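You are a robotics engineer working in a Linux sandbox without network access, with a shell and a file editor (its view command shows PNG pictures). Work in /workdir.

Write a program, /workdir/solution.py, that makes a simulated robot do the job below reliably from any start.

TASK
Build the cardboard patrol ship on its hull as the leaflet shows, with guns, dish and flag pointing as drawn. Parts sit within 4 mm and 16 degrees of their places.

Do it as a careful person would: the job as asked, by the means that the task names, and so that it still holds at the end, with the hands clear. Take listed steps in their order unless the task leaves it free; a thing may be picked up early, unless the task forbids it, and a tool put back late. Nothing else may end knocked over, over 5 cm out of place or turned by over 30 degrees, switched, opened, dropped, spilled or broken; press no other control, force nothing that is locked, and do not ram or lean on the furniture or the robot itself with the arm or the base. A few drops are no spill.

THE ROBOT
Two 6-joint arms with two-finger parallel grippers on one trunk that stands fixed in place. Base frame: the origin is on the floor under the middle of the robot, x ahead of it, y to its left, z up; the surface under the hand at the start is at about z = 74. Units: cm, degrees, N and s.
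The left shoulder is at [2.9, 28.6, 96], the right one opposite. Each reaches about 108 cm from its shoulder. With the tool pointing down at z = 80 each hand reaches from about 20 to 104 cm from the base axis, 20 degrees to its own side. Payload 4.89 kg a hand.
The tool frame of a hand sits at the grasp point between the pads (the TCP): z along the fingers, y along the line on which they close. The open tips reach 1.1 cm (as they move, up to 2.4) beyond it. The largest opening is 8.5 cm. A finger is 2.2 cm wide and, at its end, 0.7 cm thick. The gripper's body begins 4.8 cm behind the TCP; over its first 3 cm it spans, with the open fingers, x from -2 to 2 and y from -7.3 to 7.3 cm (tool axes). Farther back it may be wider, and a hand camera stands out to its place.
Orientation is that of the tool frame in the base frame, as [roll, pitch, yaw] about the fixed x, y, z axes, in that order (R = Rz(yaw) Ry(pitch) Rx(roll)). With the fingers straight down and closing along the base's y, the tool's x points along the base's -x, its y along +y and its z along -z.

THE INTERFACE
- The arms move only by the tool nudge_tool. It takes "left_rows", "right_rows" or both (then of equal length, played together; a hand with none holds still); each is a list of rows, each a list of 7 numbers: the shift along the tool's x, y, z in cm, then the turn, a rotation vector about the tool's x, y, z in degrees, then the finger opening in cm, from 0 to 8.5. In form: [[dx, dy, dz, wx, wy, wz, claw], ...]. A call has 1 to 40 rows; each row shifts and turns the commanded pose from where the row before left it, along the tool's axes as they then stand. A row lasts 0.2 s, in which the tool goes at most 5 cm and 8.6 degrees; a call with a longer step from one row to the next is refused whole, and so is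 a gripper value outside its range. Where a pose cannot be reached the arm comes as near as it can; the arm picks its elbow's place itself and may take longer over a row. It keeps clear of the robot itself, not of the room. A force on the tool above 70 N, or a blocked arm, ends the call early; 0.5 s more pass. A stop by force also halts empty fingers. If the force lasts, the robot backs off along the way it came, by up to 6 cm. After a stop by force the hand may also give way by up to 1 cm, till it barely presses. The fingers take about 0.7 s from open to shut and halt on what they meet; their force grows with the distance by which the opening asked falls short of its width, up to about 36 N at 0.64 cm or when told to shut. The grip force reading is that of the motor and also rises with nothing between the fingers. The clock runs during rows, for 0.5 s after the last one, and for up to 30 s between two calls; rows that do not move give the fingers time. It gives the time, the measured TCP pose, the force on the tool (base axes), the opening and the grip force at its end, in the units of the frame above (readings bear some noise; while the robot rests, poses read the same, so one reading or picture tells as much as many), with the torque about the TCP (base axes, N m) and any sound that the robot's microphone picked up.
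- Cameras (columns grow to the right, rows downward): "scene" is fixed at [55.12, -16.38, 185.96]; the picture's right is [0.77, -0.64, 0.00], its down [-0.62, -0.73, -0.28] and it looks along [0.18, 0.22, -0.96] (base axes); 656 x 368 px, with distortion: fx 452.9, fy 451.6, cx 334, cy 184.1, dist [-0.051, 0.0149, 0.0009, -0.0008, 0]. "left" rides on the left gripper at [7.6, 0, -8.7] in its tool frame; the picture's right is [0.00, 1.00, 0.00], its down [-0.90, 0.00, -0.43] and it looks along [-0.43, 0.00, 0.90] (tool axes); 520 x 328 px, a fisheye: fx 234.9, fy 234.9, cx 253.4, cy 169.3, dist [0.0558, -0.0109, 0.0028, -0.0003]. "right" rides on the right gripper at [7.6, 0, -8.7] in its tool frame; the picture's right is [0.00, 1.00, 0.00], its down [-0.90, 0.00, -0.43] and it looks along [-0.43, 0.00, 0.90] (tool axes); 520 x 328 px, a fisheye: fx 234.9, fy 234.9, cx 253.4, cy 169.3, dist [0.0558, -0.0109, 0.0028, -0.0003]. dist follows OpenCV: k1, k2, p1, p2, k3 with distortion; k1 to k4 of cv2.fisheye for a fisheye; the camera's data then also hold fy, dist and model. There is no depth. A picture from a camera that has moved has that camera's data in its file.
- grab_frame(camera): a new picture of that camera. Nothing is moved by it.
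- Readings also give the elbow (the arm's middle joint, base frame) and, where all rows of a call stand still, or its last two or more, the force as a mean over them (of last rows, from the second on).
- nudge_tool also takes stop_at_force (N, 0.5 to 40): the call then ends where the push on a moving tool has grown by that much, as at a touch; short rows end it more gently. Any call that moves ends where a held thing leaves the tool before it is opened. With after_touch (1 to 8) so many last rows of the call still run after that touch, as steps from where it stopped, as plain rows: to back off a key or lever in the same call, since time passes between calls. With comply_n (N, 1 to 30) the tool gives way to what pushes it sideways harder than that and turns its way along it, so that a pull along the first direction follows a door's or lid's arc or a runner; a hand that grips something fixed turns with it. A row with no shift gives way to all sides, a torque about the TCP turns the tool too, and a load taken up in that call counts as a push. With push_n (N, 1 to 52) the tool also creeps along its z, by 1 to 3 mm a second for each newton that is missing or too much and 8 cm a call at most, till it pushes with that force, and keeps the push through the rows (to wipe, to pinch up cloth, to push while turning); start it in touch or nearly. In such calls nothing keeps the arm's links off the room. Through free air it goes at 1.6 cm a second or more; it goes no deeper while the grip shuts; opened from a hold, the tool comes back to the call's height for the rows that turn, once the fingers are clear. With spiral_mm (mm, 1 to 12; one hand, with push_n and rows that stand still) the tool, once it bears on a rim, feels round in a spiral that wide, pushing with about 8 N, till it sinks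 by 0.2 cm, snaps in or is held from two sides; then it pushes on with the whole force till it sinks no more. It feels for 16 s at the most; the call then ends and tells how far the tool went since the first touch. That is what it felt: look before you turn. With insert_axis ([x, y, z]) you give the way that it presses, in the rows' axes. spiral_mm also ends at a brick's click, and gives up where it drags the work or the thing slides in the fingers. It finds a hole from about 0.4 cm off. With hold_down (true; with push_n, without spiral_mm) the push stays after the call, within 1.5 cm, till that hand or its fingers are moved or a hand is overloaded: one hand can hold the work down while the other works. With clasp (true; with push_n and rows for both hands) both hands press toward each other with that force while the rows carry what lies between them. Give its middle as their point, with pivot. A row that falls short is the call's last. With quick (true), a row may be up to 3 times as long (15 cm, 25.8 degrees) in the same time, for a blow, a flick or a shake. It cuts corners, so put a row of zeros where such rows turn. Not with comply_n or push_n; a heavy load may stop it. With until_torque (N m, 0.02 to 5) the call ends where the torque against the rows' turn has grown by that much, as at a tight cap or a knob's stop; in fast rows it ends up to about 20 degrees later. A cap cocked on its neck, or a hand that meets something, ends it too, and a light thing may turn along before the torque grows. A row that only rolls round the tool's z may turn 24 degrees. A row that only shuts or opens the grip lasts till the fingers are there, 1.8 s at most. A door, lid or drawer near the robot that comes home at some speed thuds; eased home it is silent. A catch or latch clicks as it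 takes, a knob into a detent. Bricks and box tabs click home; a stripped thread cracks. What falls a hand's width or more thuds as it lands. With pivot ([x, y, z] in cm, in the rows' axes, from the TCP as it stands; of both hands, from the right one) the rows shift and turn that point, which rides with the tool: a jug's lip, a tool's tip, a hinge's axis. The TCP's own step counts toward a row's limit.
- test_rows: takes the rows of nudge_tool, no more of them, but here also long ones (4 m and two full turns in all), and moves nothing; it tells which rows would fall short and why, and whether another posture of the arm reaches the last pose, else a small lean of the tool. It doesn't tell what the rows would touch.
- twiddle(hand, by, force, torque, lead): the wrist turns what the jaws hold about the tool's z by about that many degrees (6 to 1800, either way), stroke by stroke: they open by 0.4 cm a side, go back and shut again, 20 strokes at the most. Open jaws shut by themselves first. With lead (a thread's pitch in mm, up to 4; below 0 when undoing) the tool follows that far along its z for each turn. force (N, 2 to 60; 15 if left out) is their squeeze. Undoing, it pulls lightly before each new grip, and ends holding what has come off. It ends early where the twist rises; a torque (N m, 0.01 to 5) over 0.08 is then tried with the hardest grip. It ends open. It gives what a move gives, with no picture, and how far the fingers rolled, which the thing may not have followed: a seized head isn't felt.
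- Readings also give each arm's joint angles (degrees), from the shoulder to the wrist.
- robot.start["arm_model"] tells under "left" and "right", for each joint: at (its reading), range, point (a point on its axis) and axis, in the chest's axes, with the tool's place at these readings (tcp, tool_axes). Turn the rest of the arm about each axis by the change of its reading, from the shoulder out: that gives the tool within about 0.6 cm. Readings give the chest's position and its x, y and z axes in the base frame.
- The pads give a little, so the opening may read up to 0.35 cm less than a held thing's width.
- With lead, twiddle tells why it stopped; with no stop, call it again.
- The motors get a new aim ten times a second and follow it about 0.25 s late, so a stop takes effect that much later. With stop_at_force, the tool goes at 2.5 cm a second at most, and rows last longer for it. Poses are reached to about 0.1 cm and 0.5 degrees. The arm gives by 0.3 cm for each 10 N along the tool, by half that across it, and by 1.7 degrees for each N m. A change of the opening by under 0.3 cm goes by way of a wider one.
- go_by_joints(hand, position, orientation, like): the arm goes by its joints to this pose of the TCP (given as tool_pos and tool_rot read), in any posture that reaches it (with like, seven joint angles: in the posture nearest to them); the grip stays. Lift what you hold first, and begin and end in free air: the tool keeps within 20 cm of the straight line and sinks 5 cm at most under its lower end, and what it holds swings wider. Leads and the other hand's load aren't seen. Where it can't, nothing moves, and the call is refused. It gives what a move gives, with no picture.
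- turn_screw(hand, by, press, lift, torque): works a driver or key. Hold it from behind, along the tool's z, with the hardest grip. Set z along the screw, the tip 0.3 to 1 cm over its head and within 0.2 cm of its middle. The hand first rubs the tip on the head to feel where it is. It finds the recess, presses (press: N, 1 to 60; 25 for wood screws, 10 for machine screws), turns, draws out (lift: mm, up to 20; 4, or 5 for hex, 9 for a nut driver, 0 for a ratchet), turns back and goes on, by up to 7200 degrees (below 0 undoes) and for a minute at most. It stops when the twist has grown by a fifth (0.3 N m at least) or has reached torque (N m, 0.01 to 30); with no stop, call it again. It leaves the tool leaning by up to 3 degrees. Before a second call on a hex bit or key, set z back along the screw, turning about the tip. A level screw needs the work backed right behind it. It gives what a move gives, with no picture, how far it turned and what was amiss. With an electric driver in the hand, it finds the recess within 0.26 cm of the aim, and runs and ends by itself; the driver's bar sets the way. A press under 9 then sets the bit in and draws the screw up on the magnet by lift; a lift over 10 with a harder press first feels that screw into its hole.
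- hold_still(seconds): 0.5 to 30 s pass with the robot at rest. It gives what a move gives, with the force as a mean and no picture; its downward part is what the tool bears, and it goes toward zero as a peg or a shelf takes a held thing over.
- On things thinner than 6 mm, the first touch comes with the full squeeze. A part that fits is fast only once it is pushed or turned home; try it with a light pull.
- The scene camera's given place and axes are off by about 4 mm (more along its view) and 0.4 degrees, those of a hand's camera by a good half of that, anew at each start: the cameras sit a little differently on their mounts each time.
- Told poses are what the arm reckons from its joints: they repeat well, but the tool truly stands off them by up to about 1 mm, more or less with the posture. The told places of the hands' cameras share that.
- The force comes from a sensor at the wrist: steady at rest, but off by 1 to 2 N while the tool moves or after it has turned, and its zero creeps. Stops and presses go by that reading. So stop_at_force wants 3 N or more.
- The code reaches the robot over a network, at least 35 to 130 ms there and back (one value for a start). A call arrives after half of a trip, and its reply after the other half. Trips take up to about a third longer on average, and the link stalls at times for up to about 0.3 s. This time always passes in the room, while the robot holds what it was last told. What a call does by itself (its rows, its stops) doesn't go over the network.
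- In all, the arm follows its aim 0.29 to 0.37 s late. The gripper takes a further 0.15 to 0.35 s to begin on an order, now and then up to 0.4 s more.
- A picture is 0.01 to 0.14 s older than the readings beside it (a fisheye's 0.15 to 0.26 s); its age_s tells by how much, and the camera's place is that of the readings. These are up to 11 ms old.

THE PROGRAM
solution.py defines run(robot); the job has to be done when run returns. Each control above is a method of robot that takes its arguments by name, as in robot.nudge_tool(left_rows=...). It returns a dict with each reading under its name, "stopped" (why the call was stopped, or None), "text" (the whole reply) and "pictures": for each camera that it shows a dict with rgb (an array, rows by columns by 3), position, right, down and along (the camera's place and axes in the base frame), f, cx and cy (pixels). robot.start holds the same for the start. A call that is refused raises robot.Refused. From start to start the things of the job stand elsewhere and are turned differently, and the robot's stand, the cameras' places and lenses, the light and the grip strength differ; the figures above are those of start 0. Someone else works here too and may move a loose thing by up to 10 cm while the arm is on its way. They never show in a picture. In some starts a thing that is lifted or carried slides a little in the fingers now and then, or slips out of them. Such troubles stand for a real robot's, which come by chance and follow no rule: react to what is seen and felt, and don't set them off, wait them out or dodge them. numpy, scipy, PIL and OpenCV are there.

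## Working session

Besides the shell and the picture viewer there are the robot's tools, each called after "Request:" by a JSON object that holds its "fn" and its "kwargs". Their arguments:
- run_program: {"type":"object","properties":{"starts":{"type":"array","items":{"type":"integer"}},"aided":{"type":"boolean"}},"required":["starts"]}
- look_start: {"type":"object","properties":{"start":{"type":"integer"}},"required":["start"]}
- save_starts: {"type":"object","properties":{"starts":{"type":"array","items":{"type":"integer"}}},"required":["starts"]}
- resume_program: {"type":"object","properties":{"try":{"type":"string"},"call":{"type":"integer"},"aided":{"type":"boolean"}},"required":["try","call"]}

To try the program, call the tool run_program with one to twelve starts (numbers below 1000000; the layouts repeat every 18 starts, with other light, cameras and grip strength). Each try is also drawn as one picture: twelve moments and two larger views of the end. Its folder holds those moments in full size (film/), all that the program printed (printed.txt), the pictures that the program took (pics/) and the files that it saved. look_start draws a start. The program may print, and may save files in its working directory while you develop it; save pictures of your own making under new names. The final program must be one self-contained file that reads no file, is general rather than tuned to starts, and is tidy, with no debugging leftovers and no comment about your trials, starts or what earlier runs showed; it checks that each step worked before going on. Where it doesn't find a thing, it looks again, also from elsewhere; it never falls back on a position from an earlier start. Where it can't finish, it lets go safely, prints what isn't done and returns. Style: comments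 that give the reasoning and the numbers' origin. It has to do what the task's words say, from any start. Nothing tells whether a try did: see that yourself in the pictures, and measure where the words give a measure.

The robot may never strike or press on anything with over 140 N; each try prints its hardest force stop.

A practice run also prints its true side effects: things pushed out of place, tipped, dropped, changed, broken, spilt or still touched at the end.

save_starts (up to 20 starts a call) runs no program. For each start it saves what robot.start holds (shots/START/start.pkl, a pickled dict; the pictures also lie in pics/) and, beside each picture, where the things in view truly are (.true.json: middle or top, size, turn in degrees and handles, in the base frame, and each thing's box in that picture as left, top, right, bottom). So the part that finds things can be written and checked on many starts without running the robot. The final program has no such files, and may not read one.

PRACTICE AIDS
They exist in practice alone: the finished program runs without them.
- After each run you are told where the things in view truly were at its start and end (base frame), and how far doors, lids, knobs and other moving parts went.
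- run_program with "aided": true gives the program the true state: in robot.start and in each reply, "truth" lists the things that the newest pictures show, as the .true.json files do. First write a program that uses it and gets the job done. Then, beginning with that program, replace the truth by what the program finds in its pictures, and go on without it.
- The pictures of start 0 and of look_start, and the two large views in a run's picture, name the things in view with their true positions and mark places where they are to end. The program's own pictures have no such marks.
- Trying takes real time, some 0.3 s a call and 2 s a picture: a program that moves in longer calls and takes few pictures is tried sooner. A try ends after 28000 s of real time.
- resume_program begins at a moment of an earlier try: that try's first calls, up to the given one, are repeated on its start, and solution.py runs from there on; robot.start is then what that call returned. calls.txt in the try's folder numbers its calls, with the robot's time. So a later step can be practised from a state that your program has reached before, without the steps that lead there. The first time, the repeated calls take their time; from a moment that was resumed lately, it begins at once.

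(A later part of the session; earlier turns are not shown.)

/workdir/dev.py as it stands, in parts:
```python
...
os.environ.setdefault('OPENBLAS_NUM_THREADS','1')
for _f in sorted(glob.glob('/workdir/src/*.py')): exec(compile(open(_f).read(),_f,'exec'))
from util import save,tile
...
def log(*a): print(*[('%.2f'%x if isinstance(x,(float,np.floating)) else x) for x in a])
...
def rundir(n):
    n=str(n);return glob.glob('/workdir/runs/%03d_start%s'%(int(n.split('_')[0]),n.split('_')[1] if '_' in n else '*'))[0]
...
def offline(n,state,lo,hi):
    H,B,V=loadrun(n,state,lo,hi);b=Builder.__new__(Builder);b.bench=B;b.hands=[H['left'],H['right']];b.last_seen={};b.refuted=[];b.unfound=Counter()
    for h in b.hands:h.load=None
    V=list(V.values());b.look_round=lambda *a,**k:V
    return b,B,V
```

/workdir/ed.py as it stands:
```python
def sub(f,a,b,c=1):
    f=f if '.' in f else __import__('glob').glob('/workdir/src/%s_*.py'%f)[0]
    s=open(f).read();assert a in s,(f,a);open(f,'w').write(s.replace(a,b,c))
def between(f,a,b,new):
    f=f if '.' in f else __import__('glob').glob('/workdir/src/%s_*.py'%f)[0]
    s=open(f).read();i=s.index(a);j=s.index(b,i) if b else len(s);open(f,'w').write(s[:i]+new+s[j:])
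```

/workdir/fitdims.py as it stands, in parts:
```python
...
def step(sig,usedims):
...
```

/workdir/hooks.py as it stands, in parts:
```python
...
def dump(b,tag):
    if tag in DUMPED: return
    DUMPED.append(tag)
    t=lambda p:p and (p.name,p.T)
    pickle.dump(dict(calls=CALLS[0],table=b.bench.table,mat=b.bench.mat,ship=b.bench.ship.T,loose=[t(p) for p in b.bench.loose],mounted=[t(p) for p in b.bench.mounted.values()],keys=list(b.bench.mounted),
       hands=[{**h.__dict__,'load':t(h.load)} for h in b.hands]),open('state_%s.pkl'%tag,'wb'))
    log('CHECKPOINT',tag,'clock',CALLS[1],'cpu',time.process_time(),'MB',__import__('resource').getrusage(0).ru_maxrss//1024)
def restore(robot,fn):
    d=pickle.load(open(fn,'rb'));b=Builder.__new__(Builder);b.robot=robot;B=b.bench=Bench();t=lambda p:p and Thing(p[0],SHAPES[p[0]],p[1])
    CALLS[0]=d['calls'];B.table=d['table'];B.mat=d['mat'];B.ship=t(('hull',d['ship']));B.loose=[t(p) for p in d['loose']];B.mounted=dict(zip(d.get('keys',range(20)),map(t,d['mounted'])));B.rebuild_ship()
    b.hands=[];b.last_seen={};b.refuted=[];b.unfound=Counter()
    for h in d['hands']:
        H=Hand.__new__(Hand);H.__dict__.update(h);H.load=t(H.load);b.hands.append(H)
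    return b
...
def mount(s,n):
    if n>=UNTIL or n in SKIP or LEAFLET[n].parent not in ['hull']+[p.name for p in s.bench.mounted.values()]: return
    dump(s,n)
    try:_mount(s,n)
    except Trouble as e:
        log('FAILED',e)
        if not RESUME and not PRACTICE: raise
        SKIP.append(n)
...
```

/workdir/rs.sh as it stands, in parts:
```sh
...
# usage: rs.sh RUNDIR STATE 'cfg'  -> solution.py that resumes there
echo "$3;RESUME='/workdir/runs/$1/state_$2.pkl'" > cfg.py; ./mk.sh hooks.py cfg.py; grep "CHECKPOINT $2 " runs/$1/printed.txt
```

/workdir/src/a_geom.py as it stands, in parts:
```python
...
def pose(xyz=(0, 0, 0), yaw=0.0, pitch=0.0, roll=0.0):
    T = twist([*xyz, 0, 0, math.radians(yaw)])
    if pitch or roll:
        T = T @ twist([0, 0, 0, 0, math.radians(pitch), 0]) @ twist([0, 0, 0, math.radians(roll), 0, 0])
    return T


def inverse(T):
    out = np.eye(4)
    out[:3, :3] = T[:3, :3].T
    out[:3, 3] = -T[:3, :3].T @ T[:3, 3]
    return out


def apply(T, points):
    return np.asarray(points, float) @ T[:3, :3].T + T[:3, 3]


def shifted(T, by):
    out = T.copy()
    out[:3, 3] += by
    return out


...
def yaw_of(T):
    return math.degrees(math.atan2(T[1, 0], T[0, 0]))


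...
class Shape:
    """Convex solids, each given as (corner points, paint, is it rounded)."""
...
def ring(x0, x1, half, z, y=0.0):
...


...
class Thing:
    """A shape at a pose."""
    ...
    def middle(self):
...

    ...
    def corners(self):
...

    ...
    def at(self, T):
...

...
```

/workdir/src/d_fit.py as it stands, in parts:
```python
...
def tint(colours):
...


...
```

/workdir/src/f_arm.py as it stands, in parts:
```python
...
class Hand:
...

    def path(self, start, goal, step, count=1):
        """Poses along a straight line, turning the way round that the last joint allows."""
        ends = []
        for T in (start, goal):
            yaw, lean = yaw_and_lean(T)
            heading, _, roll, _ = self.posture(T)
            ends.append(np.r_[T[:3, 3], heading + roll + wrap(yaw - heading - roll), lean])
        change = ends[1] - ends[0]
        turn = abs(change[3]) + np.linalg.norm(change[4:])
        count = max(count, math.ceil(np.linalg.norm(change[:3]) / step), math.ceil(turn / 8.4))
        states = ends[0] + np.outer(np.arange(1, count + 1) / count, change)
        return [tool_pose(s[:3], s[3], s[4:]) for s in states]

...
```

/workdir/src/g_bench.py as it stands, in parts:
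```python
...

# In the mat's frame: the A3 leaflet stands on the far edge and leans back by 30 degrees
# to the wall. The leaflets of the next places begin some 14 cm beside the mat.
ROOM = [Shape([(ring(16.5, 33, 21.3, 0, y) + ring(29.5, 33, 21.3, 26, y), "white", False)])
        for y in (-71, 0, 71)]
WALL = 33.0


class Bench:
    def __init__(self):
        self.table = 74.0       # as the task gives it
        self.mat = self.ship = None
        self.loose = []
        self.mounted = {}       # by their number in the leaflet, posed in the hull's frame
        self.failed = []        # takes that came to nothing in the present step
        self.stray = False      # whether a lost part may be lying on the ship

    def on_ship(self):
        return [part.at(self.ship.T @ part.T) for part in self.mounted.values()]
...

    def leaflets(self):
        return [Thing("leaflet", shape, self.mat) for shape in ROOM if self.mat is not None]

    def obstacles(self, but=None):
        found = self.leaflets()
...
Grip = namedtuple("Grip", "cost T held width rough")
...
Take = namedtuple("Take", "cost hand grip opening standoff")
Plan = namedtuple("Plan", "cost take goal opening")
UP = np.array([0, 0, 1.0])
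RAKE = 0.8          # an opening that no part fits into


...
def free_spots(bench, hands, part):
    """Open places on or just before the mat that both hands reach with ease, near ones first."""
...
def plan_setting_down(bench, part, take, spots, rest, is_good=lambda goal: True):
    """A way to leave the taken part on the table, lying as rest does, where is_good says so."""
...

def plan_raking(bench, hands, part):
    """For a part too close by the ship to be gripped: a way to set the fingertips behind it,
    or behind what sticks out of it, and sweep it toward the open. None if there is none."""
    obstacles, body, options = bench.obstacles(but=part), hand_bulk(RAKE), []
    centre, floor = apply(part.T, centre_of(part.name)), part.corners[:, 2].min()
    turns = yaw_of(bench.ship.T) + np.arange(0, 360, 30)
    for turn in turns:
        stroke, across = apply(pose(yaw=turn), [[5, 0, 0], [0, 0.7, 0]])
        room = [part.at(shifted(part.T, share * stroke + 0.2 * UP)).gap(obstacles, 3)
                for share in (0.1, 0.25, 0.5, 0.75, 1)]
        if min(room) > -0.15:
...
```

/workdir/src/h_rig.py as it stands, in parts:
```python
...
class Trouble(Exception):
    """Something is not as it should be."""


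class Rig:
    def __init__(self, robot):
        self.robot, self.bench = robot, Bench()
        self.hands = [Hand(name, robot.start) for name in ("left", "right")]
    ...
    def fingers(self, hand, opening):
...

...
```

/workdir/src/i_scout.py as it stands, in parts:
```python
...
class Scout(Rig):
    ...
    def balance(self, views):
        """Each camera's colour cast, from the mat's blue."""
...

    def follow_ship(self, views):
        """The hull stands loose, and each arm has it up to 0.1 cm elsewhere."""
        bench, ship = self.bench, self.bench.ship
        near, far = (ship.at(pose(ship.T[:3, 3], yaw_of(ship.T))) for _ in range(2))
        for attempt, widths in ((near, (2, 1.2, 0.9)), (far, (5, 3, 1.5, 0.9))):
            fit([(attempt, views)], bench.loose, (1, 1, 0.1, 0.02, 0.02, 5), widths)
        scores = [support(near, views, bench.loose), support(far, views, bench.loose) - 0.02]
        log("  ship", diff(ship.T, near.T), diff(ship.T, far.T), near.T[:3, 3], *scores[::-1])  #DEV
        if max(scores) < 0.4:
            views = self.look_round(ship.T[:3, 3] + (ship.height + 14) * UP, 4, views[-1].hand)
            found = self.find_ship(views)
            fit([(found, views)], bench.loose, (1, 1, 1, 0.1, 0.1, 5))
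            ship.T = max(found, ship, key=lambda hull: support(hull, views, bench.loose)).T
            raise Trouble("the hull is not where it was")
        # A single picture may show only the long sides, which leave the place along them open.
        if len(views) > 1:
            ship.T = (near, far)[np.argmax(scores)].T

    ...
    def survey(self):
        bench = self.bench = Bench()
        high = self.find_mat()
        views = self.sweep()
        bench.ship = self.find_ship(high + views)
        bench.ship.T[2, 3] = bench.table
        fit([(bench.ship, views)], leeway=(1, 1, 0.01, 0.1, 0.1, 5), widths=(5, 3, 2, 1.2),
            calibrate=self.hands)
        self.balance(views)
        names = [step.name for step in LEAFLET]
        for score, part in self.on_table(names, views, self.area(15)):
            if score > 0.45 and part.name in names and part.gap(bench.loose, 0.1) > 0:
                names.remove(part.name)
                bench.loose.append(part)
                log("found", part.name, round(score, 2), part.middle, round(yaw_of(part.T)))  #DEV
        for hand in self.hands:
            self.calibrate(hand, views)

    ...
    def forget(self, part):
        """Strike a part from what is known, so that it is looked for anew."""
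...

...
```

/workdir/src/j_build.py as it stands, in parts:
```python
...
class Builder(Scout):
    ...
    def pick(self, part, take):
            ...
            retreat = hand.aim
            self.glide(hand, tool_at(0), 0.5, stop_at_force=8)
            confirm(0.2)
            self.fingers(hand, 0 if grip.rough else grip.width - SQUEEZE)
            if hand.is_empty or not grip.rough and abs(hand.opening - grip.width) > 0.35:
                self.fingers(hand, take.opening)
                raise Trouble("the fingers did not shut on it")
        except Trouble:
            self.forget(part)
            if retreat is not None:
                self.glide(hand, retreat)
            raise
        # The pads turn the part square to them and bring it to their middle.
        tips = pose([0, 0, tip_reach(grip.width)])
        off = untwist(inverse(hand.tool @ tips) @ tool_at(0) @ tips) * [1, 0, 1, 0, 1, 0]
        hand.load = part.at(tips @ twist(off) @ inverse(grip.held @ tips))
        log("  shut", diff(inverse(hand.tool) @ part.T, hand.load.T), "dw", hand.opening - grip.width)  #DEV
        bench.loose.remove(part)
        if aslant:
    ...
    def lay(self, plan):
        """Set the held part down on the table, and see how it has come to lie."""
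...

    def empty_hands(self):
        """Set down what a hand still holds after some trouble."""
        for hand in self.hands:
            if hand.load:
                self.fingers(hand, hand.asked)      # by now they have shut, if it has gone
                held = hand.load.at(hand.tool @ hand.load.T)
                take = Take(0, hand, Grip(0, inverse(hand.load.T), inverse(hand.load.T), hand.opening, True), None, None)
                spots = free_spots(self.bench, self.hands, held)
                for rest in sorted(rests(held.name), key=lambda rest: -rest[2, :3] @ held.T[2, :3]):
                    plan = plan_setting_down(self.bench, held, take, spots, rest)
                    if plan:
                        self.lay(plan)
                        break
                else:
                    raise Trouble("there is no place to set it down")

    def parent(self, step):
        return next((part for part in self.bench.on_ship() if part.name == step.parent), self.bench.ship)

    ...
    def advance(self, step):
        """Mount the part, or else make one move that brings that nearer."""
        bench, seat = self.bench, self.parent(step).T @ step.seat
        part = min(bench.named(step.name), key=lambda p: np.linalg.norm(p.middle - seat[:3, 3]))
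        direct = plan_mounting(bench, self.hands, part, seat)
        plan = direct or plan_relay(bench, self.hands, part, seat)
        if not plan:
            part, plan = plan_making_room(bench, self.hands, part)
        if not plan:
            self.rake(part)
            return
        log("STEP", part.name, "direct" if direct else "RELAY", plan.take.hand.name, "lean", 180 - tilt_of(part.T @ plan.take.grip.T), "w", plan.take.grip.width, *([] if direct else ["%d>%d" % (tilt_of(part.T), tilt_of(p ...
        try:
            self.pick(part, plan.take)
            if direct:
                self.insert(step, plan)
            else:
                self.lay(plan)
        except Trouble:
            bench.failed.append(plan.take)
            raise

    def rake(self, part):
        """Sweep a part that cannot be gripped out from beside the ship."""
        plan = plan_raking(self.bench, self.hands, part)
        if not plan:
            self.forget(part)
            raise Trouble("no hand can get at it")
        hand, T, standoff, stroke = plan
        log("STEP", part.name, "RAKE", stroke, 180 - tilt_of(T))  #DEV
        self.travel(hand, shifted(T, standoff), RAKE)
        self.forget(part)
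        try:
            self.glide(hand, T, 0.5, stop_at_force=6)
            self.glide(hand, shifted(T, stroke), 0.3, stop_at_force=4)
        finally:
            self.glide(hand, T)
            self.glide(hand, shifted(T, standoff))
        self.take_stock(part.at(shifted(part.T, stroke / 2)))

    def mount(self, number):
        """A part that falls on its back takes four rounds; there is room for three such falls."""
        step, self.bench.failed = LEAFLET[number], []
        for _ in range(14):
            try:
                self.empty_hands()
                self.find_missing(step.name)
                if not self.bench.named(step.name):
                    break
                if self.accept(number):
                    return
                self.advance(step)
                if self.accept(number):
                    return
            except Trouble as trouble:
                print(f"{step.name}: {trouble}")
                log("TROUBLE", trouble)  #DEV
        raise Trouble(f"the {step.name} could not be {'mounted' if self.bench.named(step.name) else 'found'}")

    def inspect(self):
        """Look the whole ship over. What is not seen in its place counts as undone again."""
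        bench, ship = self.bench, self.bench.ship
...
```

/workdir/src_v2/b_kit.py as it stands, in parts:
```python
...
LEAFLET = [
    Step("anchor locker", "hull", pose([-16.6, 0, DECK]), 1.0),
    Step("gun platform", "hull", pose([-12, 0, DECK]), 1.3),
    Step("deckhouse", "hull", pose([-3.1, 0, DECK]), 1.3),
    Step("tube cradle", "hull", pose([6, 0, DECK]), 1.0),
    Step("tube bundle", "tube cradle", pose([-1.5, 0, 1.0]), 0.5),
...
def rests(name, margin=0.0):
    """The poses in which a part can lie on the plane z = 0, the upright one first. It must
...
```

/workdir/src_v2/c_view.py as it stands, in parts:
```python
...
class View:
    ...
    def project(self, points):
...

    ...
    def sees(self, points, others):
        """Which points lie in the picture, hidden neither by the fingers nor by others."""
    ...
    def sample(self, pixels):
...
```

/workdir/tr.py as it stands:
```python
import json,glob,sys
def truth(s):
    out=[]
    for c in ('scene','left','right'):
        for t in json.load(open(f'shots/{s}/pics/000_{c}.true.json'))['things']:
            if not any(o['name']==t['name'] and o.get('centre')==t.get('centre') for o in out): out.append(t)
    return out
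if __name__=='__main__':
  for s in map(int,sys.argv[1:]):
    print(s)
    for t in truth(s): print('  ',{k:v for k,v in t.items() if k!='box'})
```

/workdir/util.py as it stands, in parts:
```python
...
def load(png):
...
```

View /workdir/tmp/leafs.png

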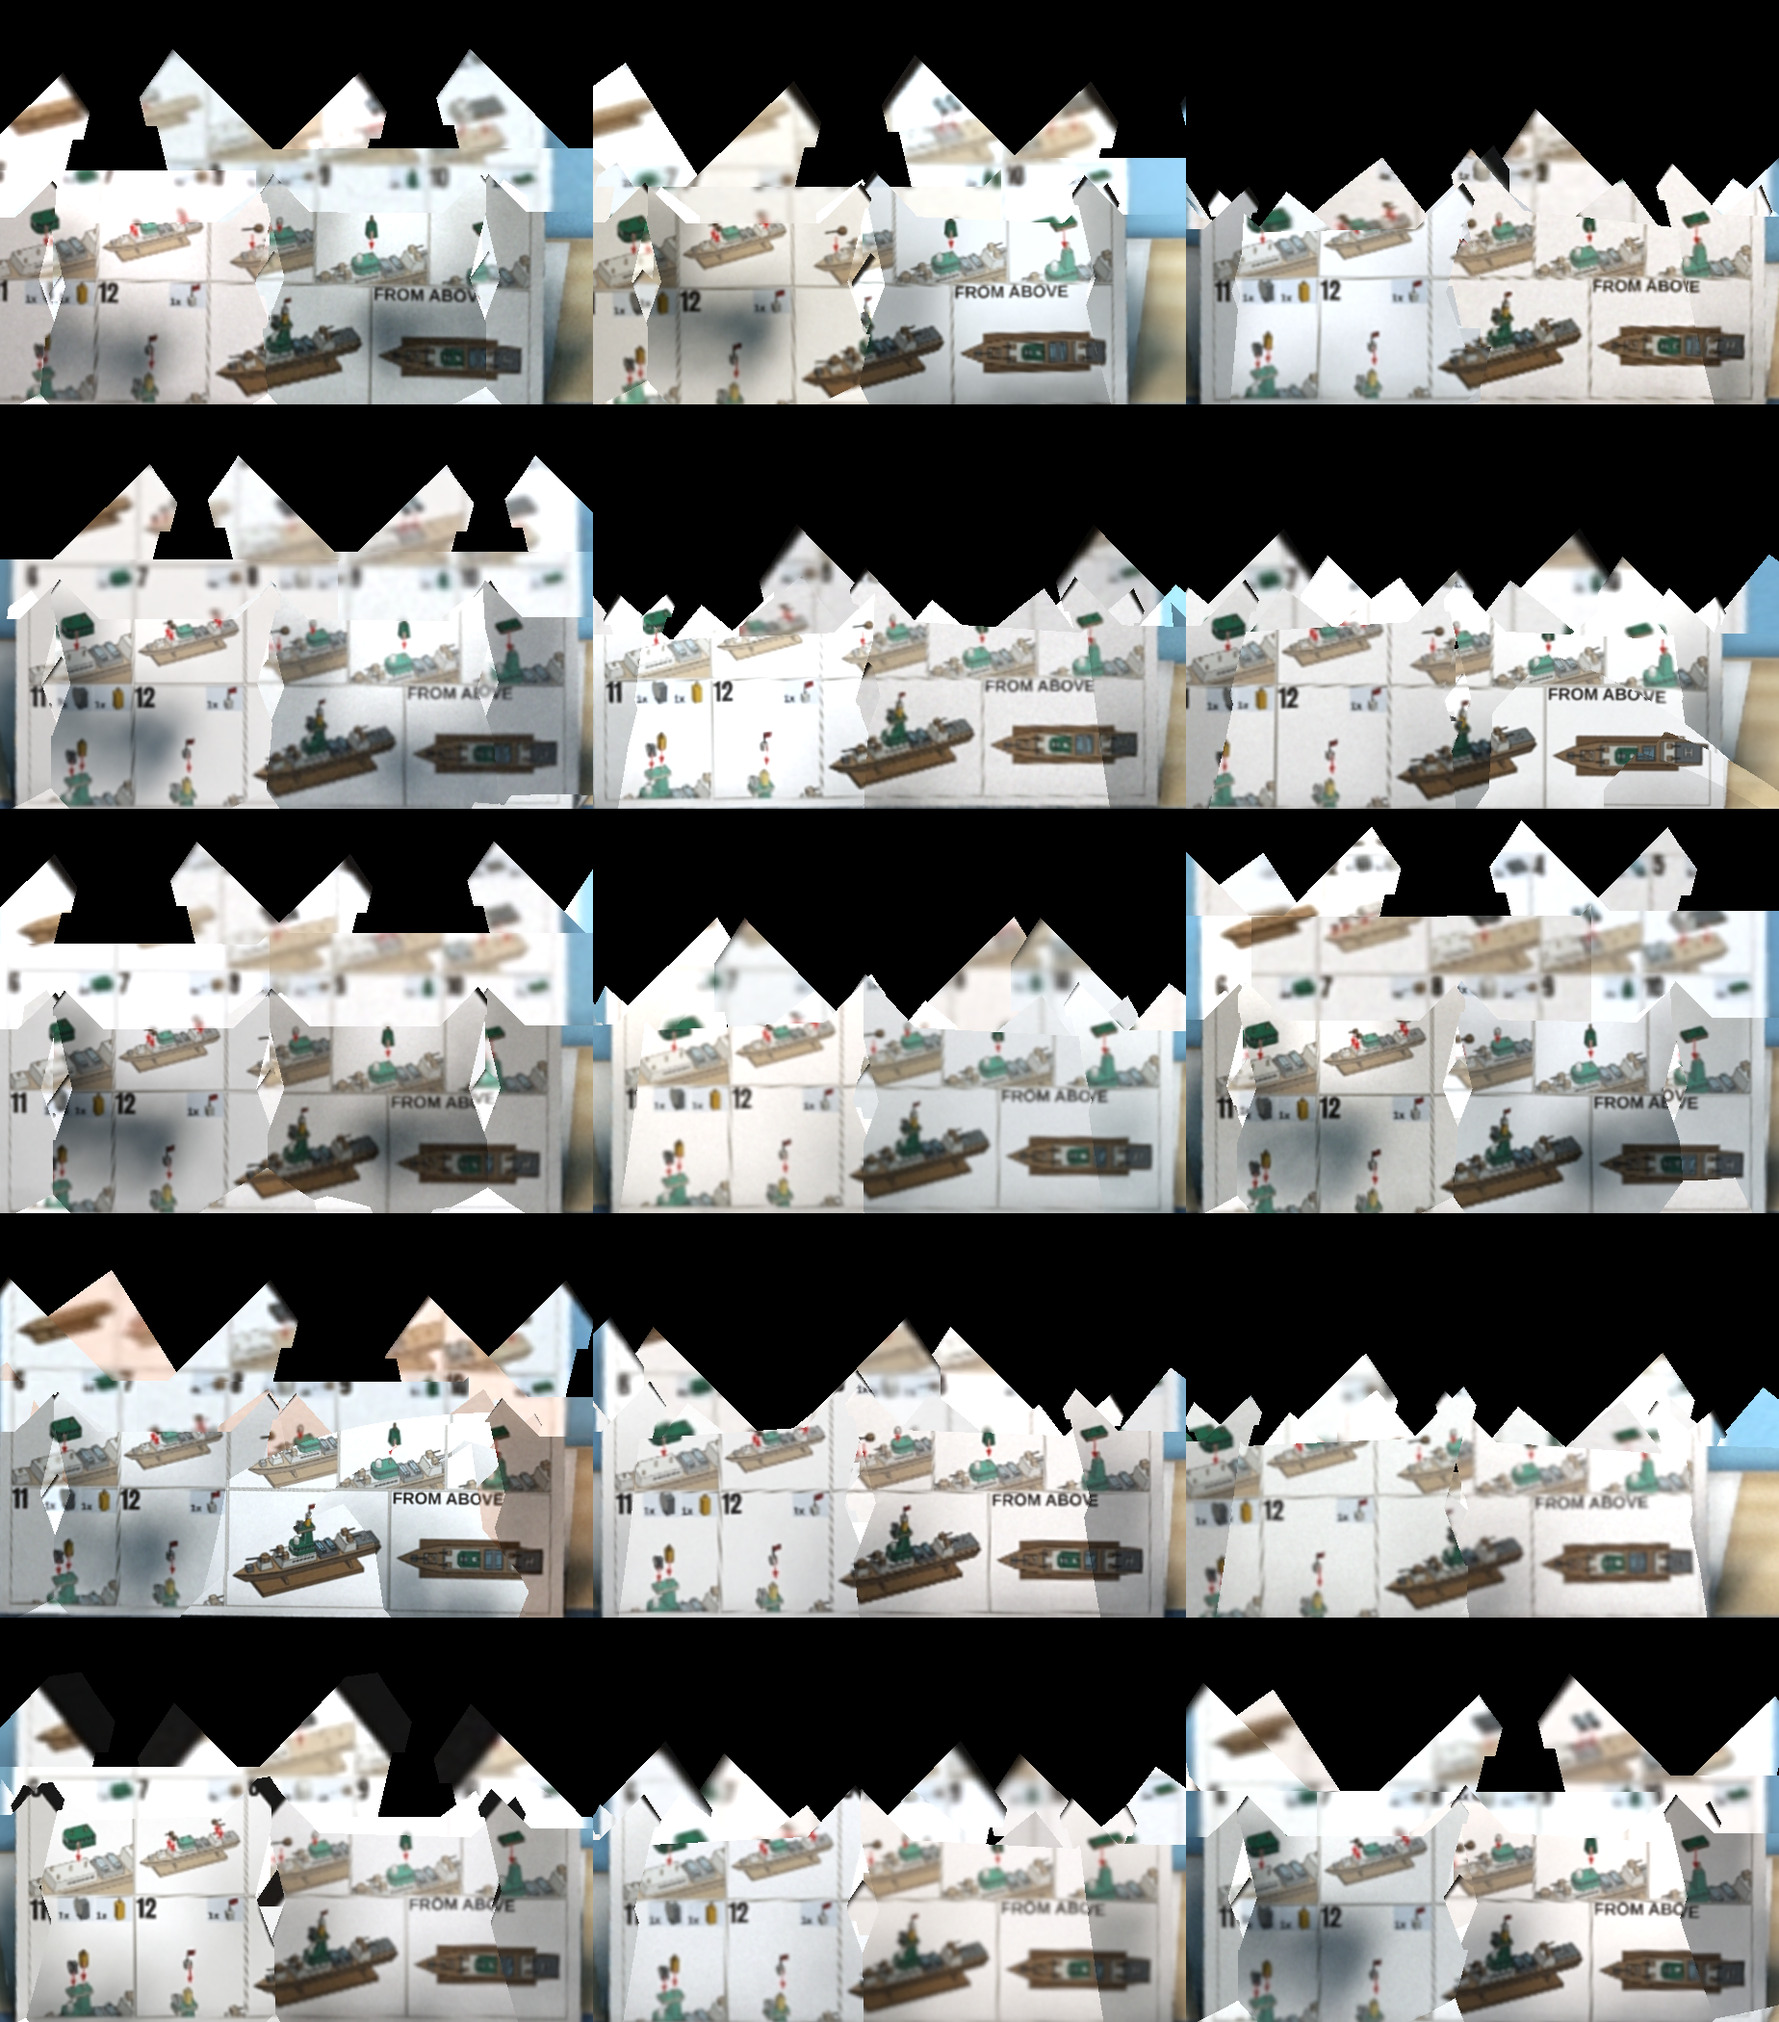

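View /workdir/tmp/leaf.png

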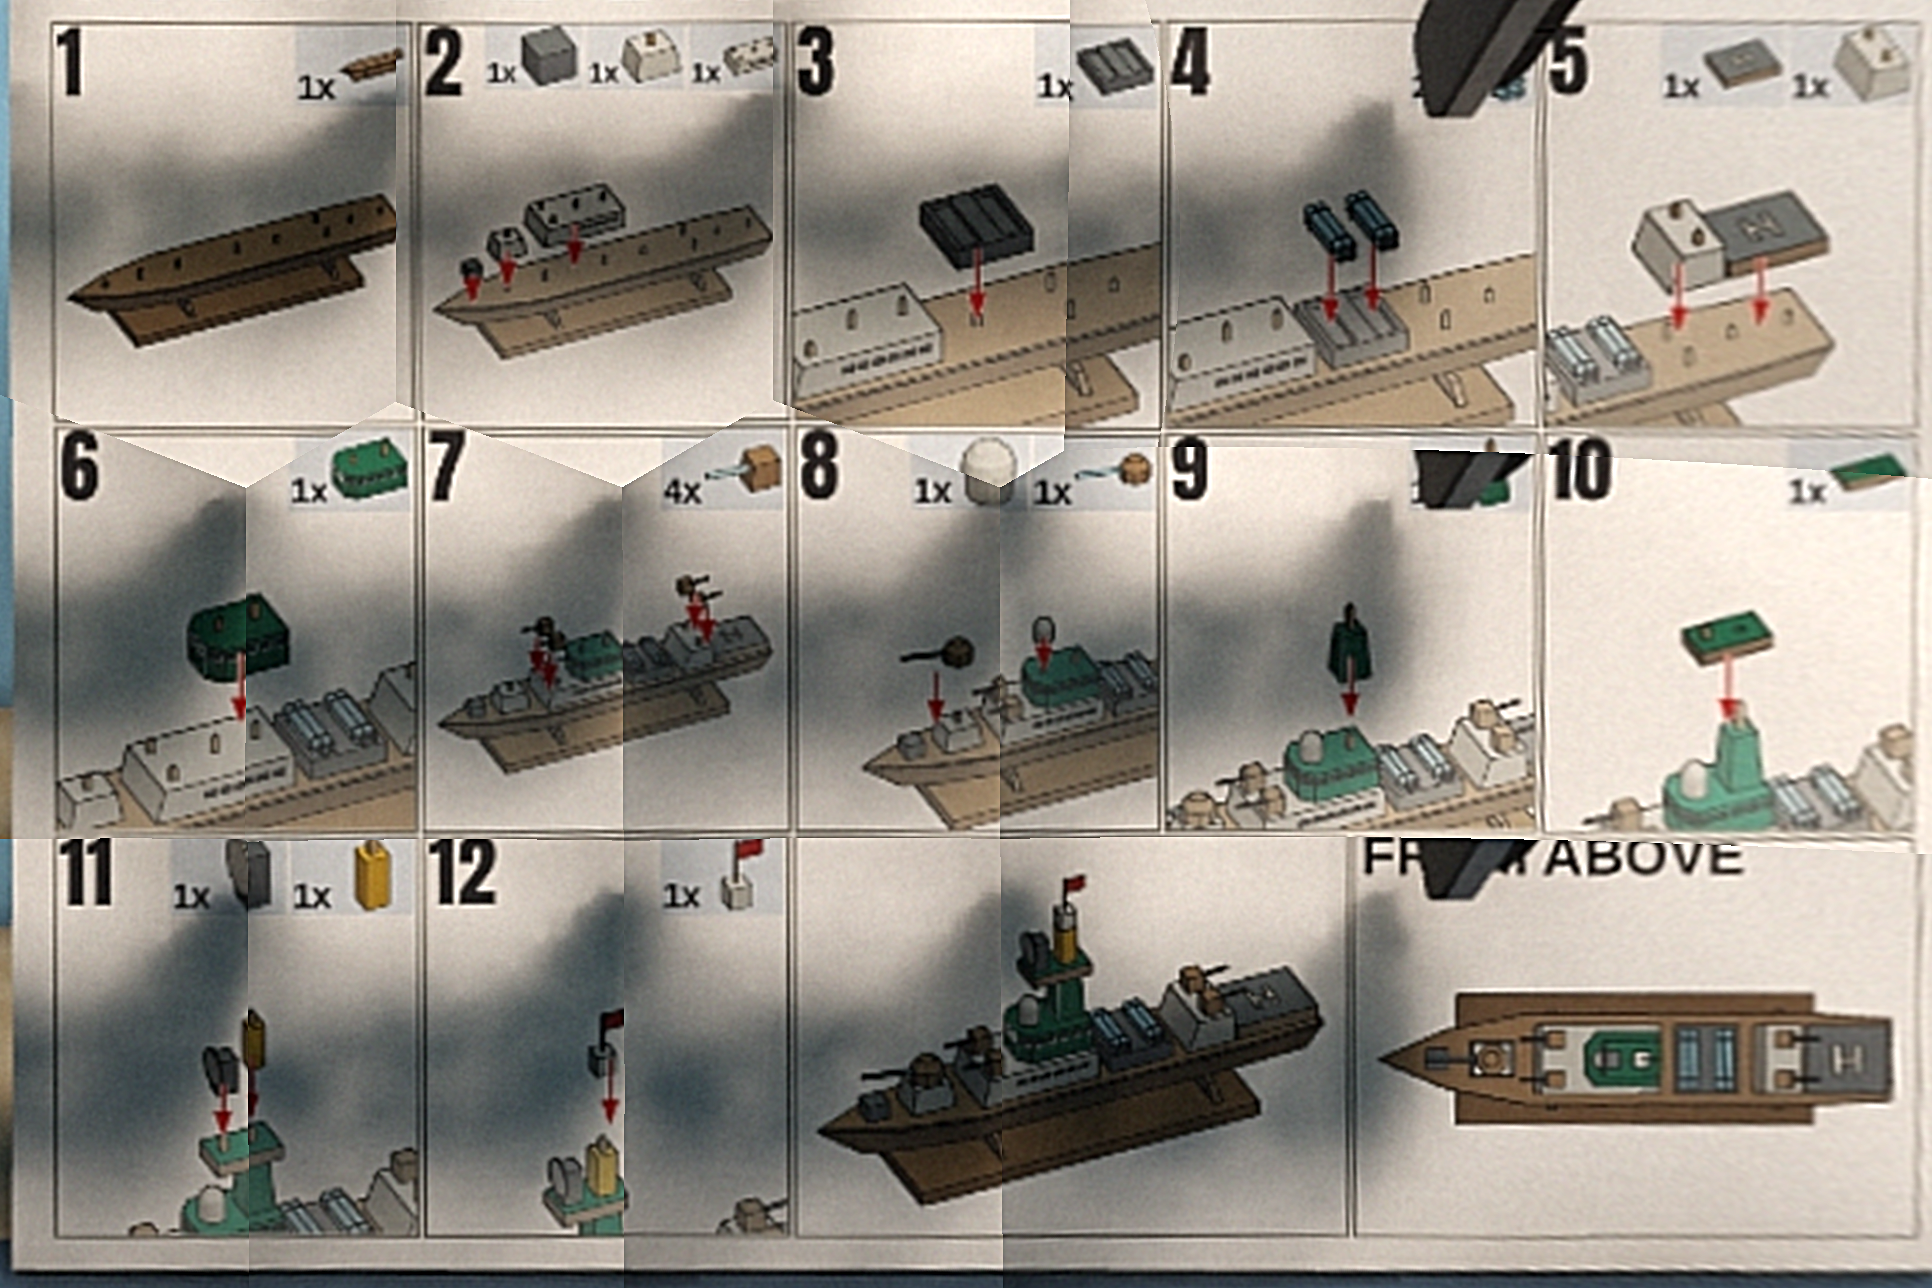

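```bash
cd /workdir && cat > t3.py <<'E'
from dev import *
runs=['12_3','12_4','12_8','15_5','15_10','15_11','15_13','16_18','16_19','16_24','16_25','16_27','16_35','18_20','18_33']
ims=pickle.load(open('tmp/leafs.pkl','rb'))
f=lambda i:(lambda g:g-cv2.GaussianBlur(g,(0,0),8))(np.log(i.mean(2).clip(0)+10).astype(np.float32))
ref=f(ims[7])[300:400,240:560]
for r,i in zip(runs,ims):
    s=cv2.matchTemplate(f(i),ref,cv2.TM_CCOEFF_NORMED);y,x=np.unravel_index(s.argmax(),s.shape)
    S=pickle.load(open(rundir(r)+'/state_0.pkl','rb'));M=S['mat']
    P=np.array([apply(inverse(M),p[1][:3,3]) for p in S['loose']])
    print(r,'dy %.1f dz %.1f'%(-(x-240)/14,(y-300)/14),M[:2,3].round(1),round(yaw_of(M)),len(P),P.min(0)[:2].round(),P.max(0)[:2].round())
E
python t3.py
```

```text
12_3 dy 2.6 dz 0.6 [73.  -2.5] 0 20 [-28. -33.] [21. 31.]
12_4 dy 3.4 dz 0.4 [73.  8.] 0 20 [-29. -33.] [20. 28.]
12_8 dy 0.1 dz -0.1 [82.5 13. ] 0 20 [-26. -33.] [14. 34.]
15_5 dy 0.1 dz 0.1 [72.5  3. ] 0 20 [-29. -33.] [19. 33.]
15_10 dy 1.1 dz -0.5 [83.   2.5] 0 20 [-31. -28.] [14. 31.]
15_11 dy 3.4 dz 0.3 [83.  -2.5] 0 20 [-30. -33.] [21. 34.]
15_13 dy 1.4 dz 0.5 [68. -2.] 0 20 [-28. -32.] [16. 33.]
16_18 dy 0.0 dz 0.0 [82.5 -2. ] 0 20 [-31. -38.] [17. 32.]
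16_19 dy 0.1 dz 0.6 [68.  8.] 0 20 [-30. -32.] [17. 36.]
16_24 dy 1.1 dz -0.2 [72.5 13. ] 0 20 [-26. -33.] [17. 31.]
16_25 dy 0.7 dz 0.0 [82.5 -7.5] 0 19 [-26. -37.] [12. 39.]
16_27 dy 6.0 dz -20.4 [83.   2.5] 0 20 [-28. -35.] [13. 36.]
16_35 dy -0.1 dz 0.0 [77.5 -2. ] 0 20 [-30. -32.] [18. 37.]
18_20 dy 0.1 dz 0.4 [83. -2.] 0 20 [-28. -33.] [ 8. 34.]
18_33 dy 0.1 dz 0.4 [73. 13.] 0 20 [-34. -34.] [14. 32.]
```

```bash
cd /workdir && cat > t3.py <<'E'
from dev import *
runs=['12_3','12_4','12_8','15_5','15_10','15_11','15_13','16_18','16_19','16_24','16_25','16_27','16_35','18_20','18_33']
for r in runs:
    S=pickle.load(open(rundir(r)+'/state_0.pkl','rb'));M=S['mat']
    print(r,[(p[0][:8],*apply(inverse(M),p[1][:3,3])[:2].round().astype(int).tolist()) for p in S['loose'] if apply(inverse(M),p[1][:3,3])[0]>12], 'ship',apply(inverse(M),S['ship'][:3,3])[:2].round(),round(yaw_of(S['ship'])))
E
python t3.py
```

```text
12_3 [('mast', 21, -25)] ship [-11.   3.] -91
12_4 [('mast pla', 20, -27), ('radar di', 13, -1)] ship [-9.  0.] -90
12_8 [('mast', 14, -13), ('tube bun', 13, 6)] ship [-9. -2.] -90
15_5 [('mast pla', 19, -29)] ship [-9.  0.] -90
15_10 [('small gu', 14, -28), ('tube bun', 12, 28)] ship [-10.   2.] -89
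15_11 [('tube cra', 12, 34), ('tube bun', 13, -23), ('radome', 21, -30)] ship [-10.   0.] -90
15_13 [('mast pla', 16, -28), ('red flag', 14, -22)] ship [-7. -5.] -91
16_18 [('red flag', 14, -32), ('tube bun', 17, -28), ('bridge', 14, 32)] ship [-9.  2.] -89
16_19 [('small gu', 17, -28)] ship [-10.   0.] -90
16_24 [('tube cra', 15, 30), ('radar di', 12, -24), ('tube bun', 17, -31)] ship [-10.   4.] -89
16_25 [] ship [-10.   5.] -90
16_27 [('tube bun', 12, 32), ('mast', 13, -32)] ship [-10.   1.] -90
16_35 [('helideck', 18, -29)] ship [-11.  -1.] 91
18_20 [] ship [-20.  16.] -1
18_33 [('small gu', 14, -25)] ship [-9. -1.] -91
```

```bash
cd /workdir && python - <<'E'
import cv2,numpy as np,glob
f=[glob.glob(f'shots/{s}/pics/*scene.png')[0] for s in (3,4,5,11)]
i=[cv2.imread(x) for x in f]
cv2.imwrite('tmp/a.png',np.vstack([np.hstack(i[:2]),np.hstack(i[2:])]))
E
```

```text
(no output)
```

View /workdir/tmp/a.png

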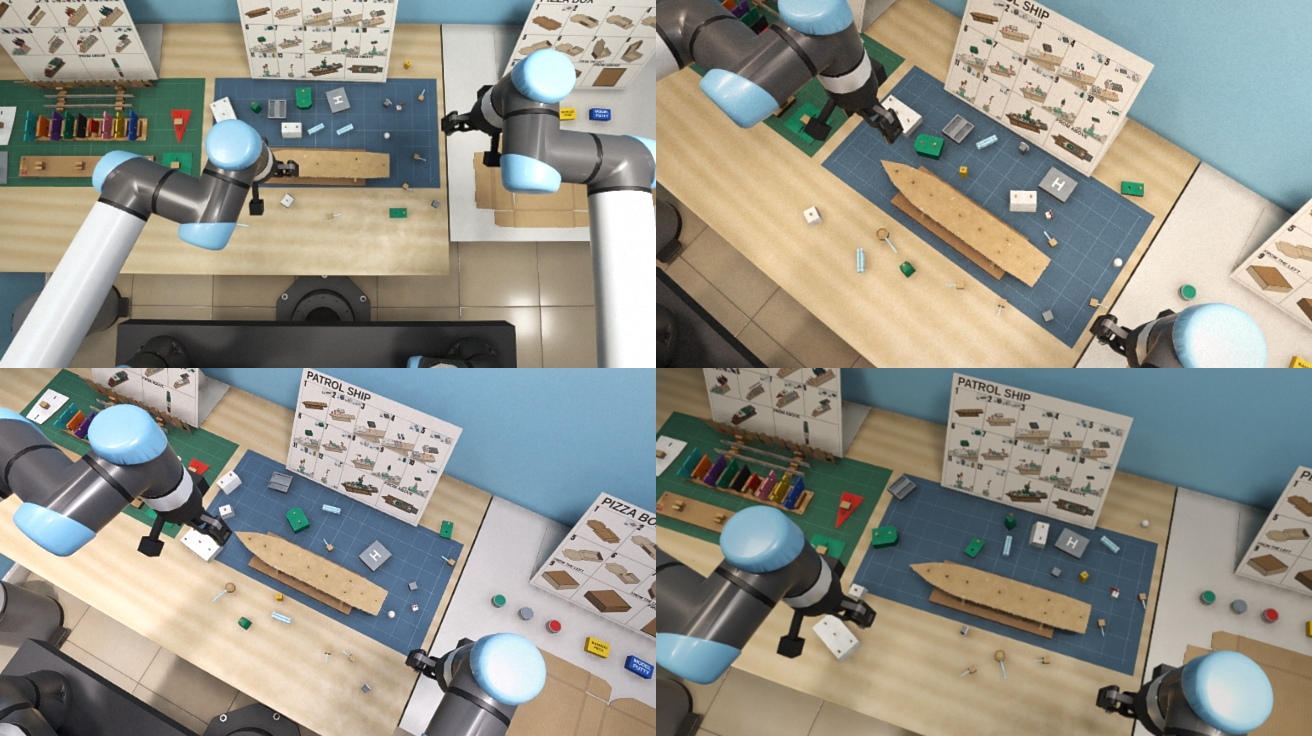

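```bash
cd /workdir && cp -r src src_v3 && python - <<'E'
from ed import *
# rake out
between('g','\n\ndef plan_raking',None,'')
sub('g','RAKE = 0.8          # an opening that no part fits into\n','')
between('j','    def rake(self, part):','    def mount(self','')
sub('j','''            self.rake(part)
            return
''','''            self.forget(part)
            raise OutOfReach("no hand can get at it")
''')
sub('h','''    """Something is not as it should be."""
''','''    """Something is not as it should be."""


class OutOfReach(Trouble):
    """As a part is seen to lie, there is no way to take it."""
''')
sub('j','''            except Trouble as trouble:
                print(f"{step.name}: {trouble}")
                log("TROUBLE", trouble)  #DEV
''','''            except Trouble as trouble:
                print(f"{step.name}: {trouble}")
                log("TROUBLE", trouble)  #DEV
                unreached += isinstance(trouble, OutOfReach)
                if unreached == 2:
                    raise
''')
sub('j','step, self.bench.failed = LEAFLET[number], []','step, self.bench.failed, unreached = LEAFLET[number], [], 0')
# path count
sub('f','def path(self, start, goal, step, count=1):','def path(self, start, goal, step):')
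sub('f','count = max(count, math.ceil','count = max(1, math.ceil')
# empty hands
between('j','    def empty_hands(self):','    def parent(self','''    def empty_hands(self):
        """Set down what a hand still holds after some trouble."""
        for hand in [hand for hand in self.hands if hand.load]:
            self.fingers(hand, hand.asked)      # by now they have shut, if it has gone
            held, T = hand.load.at(hand.tool @ hand.load.T), inverse(hand.load.T)
            take = Take(0, hand, Grip(0, T, T, hand.opening, True), None, None)
            spots = free_spots(self.bench, self.hands, held)
            plans = (plan_setting_down(self.bench, held, take, spots, rest)
                     for rest in sorted(rests(held.name), key=lambda R: -R[2, :3] @ held.T[2, :3]))
            as_it_hangs = shifted(held.T, spots[0] - [*held.middle[:2], held.corners[:, 2].min()])
            self.lay(next(filter(None, plans), Plan(0, take, as_it_hangs, hand.opening + 1)))

''')
# leaflet
between('g','# In the mat\'s frame: the A3','\n\nclass Bench','''# In the mat's frame: the A3 leaflet stands on the far edge and leans back by 30 degrees
# to the wall. The leaflets of the next places begin some 14 cm beside the mat.
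EASEL = Shape([(ring(16.5, 33, 21.5, 0) + ring(29.5, 33, 21.5, 26), "white", False)])
NEXT_PLACE = 71.0
WALL = 33.0
''')
sub('g','''    def leaflets(self):
        return [Thing("leaflet", shape, self.mat) for shape in ROOM if self.mat is not None]
''','''    def leaflets(self):
        return [Thing("leaflet", EASEL, self.mat @ pose([0, y, 0]))
                for y in (-NEXT_PLACE, self.leaflet_aside, NEXT_PLACE) if self.mat is not None]
''')
sub('g','''        self.loose = []
''','''        self.leaflet_aside = 0.0
        self.loose = []
''')
sub('i','''    def follow_ship(self''','''    def find_leaflet(self, views):
        """How far the leaflet stands off the mat's middle: the whitest 42 cm of its plane."""
        ys = np.arange(-36, 36, 0.25)
        points = apply(self.bench.mat, [(17.3 + z * math.tan(math.radians(30)), y, z)
                                        for y in ys for z in range(2, 16)])
        votes = count = 0
        for view in views:
            seen = view.sees(points, [self.bench.ship])
            tints = tint(view.sample(view.project(points))) - view.hand.cast
            # The wood and the wall behind it are tinted by 0.2 and more.
            votes, count = votes + seen * (np.hypot(*tints.T) < 0.12), count + seen
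        white = (votes / (count + 0.5)).reshape(len(ys), -1).mean(1)
        return max(ys, key=lambda y: white[np.abs(ys - y) < 21].sum())

    def follow_ship(self''')
sub('i','''        self.balance(views)
''','''        self.balance(views)
        bench.leaflet_aside = self.find_leaflet(views)
''')
sub('j','''            except Trouble as trouble:
                print(f"Setback: {trouble}")''','''            except (Trouble, ValueError, IndexError, cv2.error) as trouble:
                # Pictures that leave a fit nothing to work on are a setback like any other.
                print(f"Setback: {trouble}")
                if not isinstance(trouble, Trouble): __import__("traceback").print_exc(file=sys.stdout)  #DEV''')
sub('hooks.py',"mat=b.bench.mat,","mat=b.bench.mat,aside=b.bench.leaflet_aside,")
sub('hooks.py',"B.mat=d['mat'];","B.mat=d['mat'];B.leaflet_aside=d.get('aside',0);")
E
cat > t3.py <<'E'
from dev import *
runs=['12_3','12_4','12_8','15_5','15_10','15_11','15_13','16_18','16_19','16_22','16_24','16_25','16_26','16_27','16_35','18_20','18_28','18_33']
for r in runs:
    b,B,V=offline(r,0,0,62);V=[v for v in V if v.tool[2,3]<110][:30]
    print(r,len(V),b.find_leaflet(V),end='; ')
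E
python t3.py; echo; grep -h -B1 "TROUBLE it is not where" runs/01[256]*/printed.txt | grep -o "^[a-z ]*: it is not" | sort | uniq -c; grep -c "hull is not" runs/01[2568]*/printed.txt | grep -v ":0"
```

```text
12_3 30 2.75; 12_4 30 3.5; 12_8 30 0.0; 15_5 30 0.0; 15_10 30 1.0; 15_11 30 3.25; 15_13 30 1.25; 16_18 30 -0.25; 16_19 30 0.0; 16_22 30 3.25; 16_24 30 1.25; 16_25 30 0.25; 16_26 30 0.25; 16_27 30 4.25; 16_35 30 0.0; 18_20 30 -0.25; 18_28 30 0.25; 18_33 30 0.0; 
      1 anchor locker: it is not
      1 deckhouse: it is not
      2 gun platform: it is not
      1 hangar: it is not
      2 helideck: it is not
      3 red flag: it is not
```

```bash
cd /workdir && cat > final.py <<'E'
import glob,re
out=[]
for f in sorted(glob.glob('/workdir/src/*.py')):
    for l in open(f):
        if '#DEV' in l: continue
        out.append(l.replace('#FINAL ',''))
open('/workdir/tmp/final.py','w').write(''.join(out))
E
python final.py; wc tmp/final.py; awk 'length>100' tmp/final.py | wc -l; grep -n '.\{101,\}' src/*.py | grep -v '#DEV' | cut -c5-6,7- | sed -E 's/_[a-z]+\.py//; s/: +/: /' | cut -c1-70; python -m pyflakes tmp/final.py 2>&1 | head
```

```text
  2093  13102 105016 tmp/final.py
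59
a:19: T = T @ twist([0, 0, 0, 0, math.radians(pitch), 0]) @ twist([0, 
a:228: enough = min(enough, corners, self.distance(apply(other.T, othe
b:35: (ring(-15, 20.5, 2.0, 5.6) + ring(-9, 15, 3.4, 5.6) + ring(-13, 
b:60: *[box(0.6 * s, 1.0 * s, -1.3, 1.3, 1.0, 1.21, "white") for s in 
b:71: box(-0.7, 0.7, -0.7, 0.7, 0, 1.5, "card"), rod((-0.6, 0, 1.02), 
b:84: box(-2.5, 2.5, -1.5, 1.5, 0, 1.0, "green"), square_peg(-1.5, 0, 
b:90: box(-0.65, 0.65, -0.65, 0.65, 0, 1.5, "white"), rod((0, 0, 1.5),
b:244: return Shape([(s + 0.1 * np.sign(s - s.mean(0)), "dark", False)
b:252: box(3.5, 10.5, -2.8, 2.8, -13, -7.8, "dark"), box(-6, -3, -2.2,
e1:52: total += cv2.warpAffine(image, np.array([[scale, 0, shift[1]], 
e1:77: corners = (apply(thing.T, thing.shape.corners)[:, :2] - self.ar
e1:84: for layer, (i, j), a, w in zip(layers, cells, angle + math.radi
e2:19: traced += [self.trace(view, edges, *clear[k:k + 1000].T) for k 
e2:21: off = np.min([points[:, 2] - self.table] + [thing.distance(poin
e2:25: _, first, count = np.unique(np.rint(points / 0.2), axis=0, retu
e2:32: dx, dy = (cv2.Sobel(view.rgb, cv2.CV_32F, *order, scale=0.125) 
e2:40: depth, face = (self.table - view.eye[2]) / np.minimum(rays[:, 2
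e2:45: length = np.sqrt(clear[i, j]) * (face[0] == face[1]) * view.see
e2:48: colours = [np.dstack([tint(colour) - view.hand.cast, 0.3 * np.l
e2:60: within &= (points[..., 2] < self.table + self.reach) | (np.abs(
e2:69: row, normal, colour = rows[met], other_normals[v[met], u[met]],
e2:72: unlike = ((np.where(flipped, colour[::-1], colour) - colours[:,
e2:75: for sums, term in zip((total, aa, ab, bb), ((normal ** 2).sum(1
e2:99: cells = np.floor(places / cell + chance.random(3)).astype(int) 
e2:100: chosen, votes = np.unique(np.unique(cells * 1024 + mine) // 10
e2:106: if len(things) < count and all(shift > 2 * cell or turn > 25 f
f:73: math.degrees(math.atan2(-link @ T[:3, 1], -link @ T[:3, 0])), se
g:53: found += [thing.at(shifted(thing.T, [0, 0, z])) for z in ((0, 2.
g:62: enough = min(enough, joints[:, 2].min() - radius - self.table, u
g:68: if o.corners[:, 2].max() + radius + enough > joints[:, 2].min()]
g:87: near = [other for other in others if other.distance([part.middle
g:153: off = math.hypot(u[covered].mean(), v[covered].mean()) + 0.3 * 
g:172: canted = twist([*centre, *unit(np.cross(ups[0], up)) * math.asi
g:207: cost = (math.hypot(pitch, roll) / 40) ** 2 + 0.5 * (abs(aside) 
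g:208: P = inverse(part.T) @ T @ pose([0, y[beside].min() + width / 2,
g:238: failures = sum(old.hand is hand and apart(old.grip.T, grip.T)[1
g:239: options.append((grip.cost + 0.5 * failures + max(0, -part.T[1, 
g:284: room = np.min([o.distance(spots + [0, 0, z]) for o in bench.obs
g:291: if room[k] > 1 and len(chosen) < 8 and all(np.linalg.norm(spots
g:313: and any(grips(name, upward(rest), upward(then)) for then in res
g:328: for rest in sorted(rests_away(part.name, moves), key=lambda R: 
g:329: for take in best_takes(bench, hands, part, grips(part.name, upw
h:44: self.last_seen[hand.load.name] = hand.tool[:3, 3] + unit(back) *
i:48: places = [apply(self.bench.mat, [x, y - 24 + 24 * hand.side, 16]
i:49: views += self.look_from([hand.leant_in(tool_pose(np.maximum(plac
i:138: parts = [part for name in dict.fromkeys(names) for rest in rest
i:139: for part in volume.search(name, rest, 6 if tilt_of(rest) else 8
i:143: propped = [part.at(shifted(part.T, z * UP)) for _, part in rate
i:175: rated = self.rate([part], views, ANYHOW, (4, 2.5, 1.5, 0.9)) + 
i:196: if likeness(best, views, bench.things()) - 0.5 * bench.oddness(
i:213: for part in [part for part in bench.loose if np.linalg.norm((pa
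i:258: rated = [pair for pair in rated[1:] if np.linalg.norm(pair[1].m
j:41: self.travel(hand, self.overhead(hand, tool_at(take.standoff + 1.
j:91: return max(((support(attempt, [view]), attempt) for attempt in t
j:140: return next((part for part in self.bench.on_ship() if part.name
j:191: T = shifted(seat @ turn @ inverse(hand.load.T), apply(pose(yaw=
j:279: raise Trouble(f"the {step.name} could not be {'mounted' if self
j:293: if support(part, views, [ship]) < 0.35 and all(LEAFLET[k].paren
j:321: for action in (self.empty_hands, *[functools.partial(self.park,
python3.13: No module named pyflakes
```

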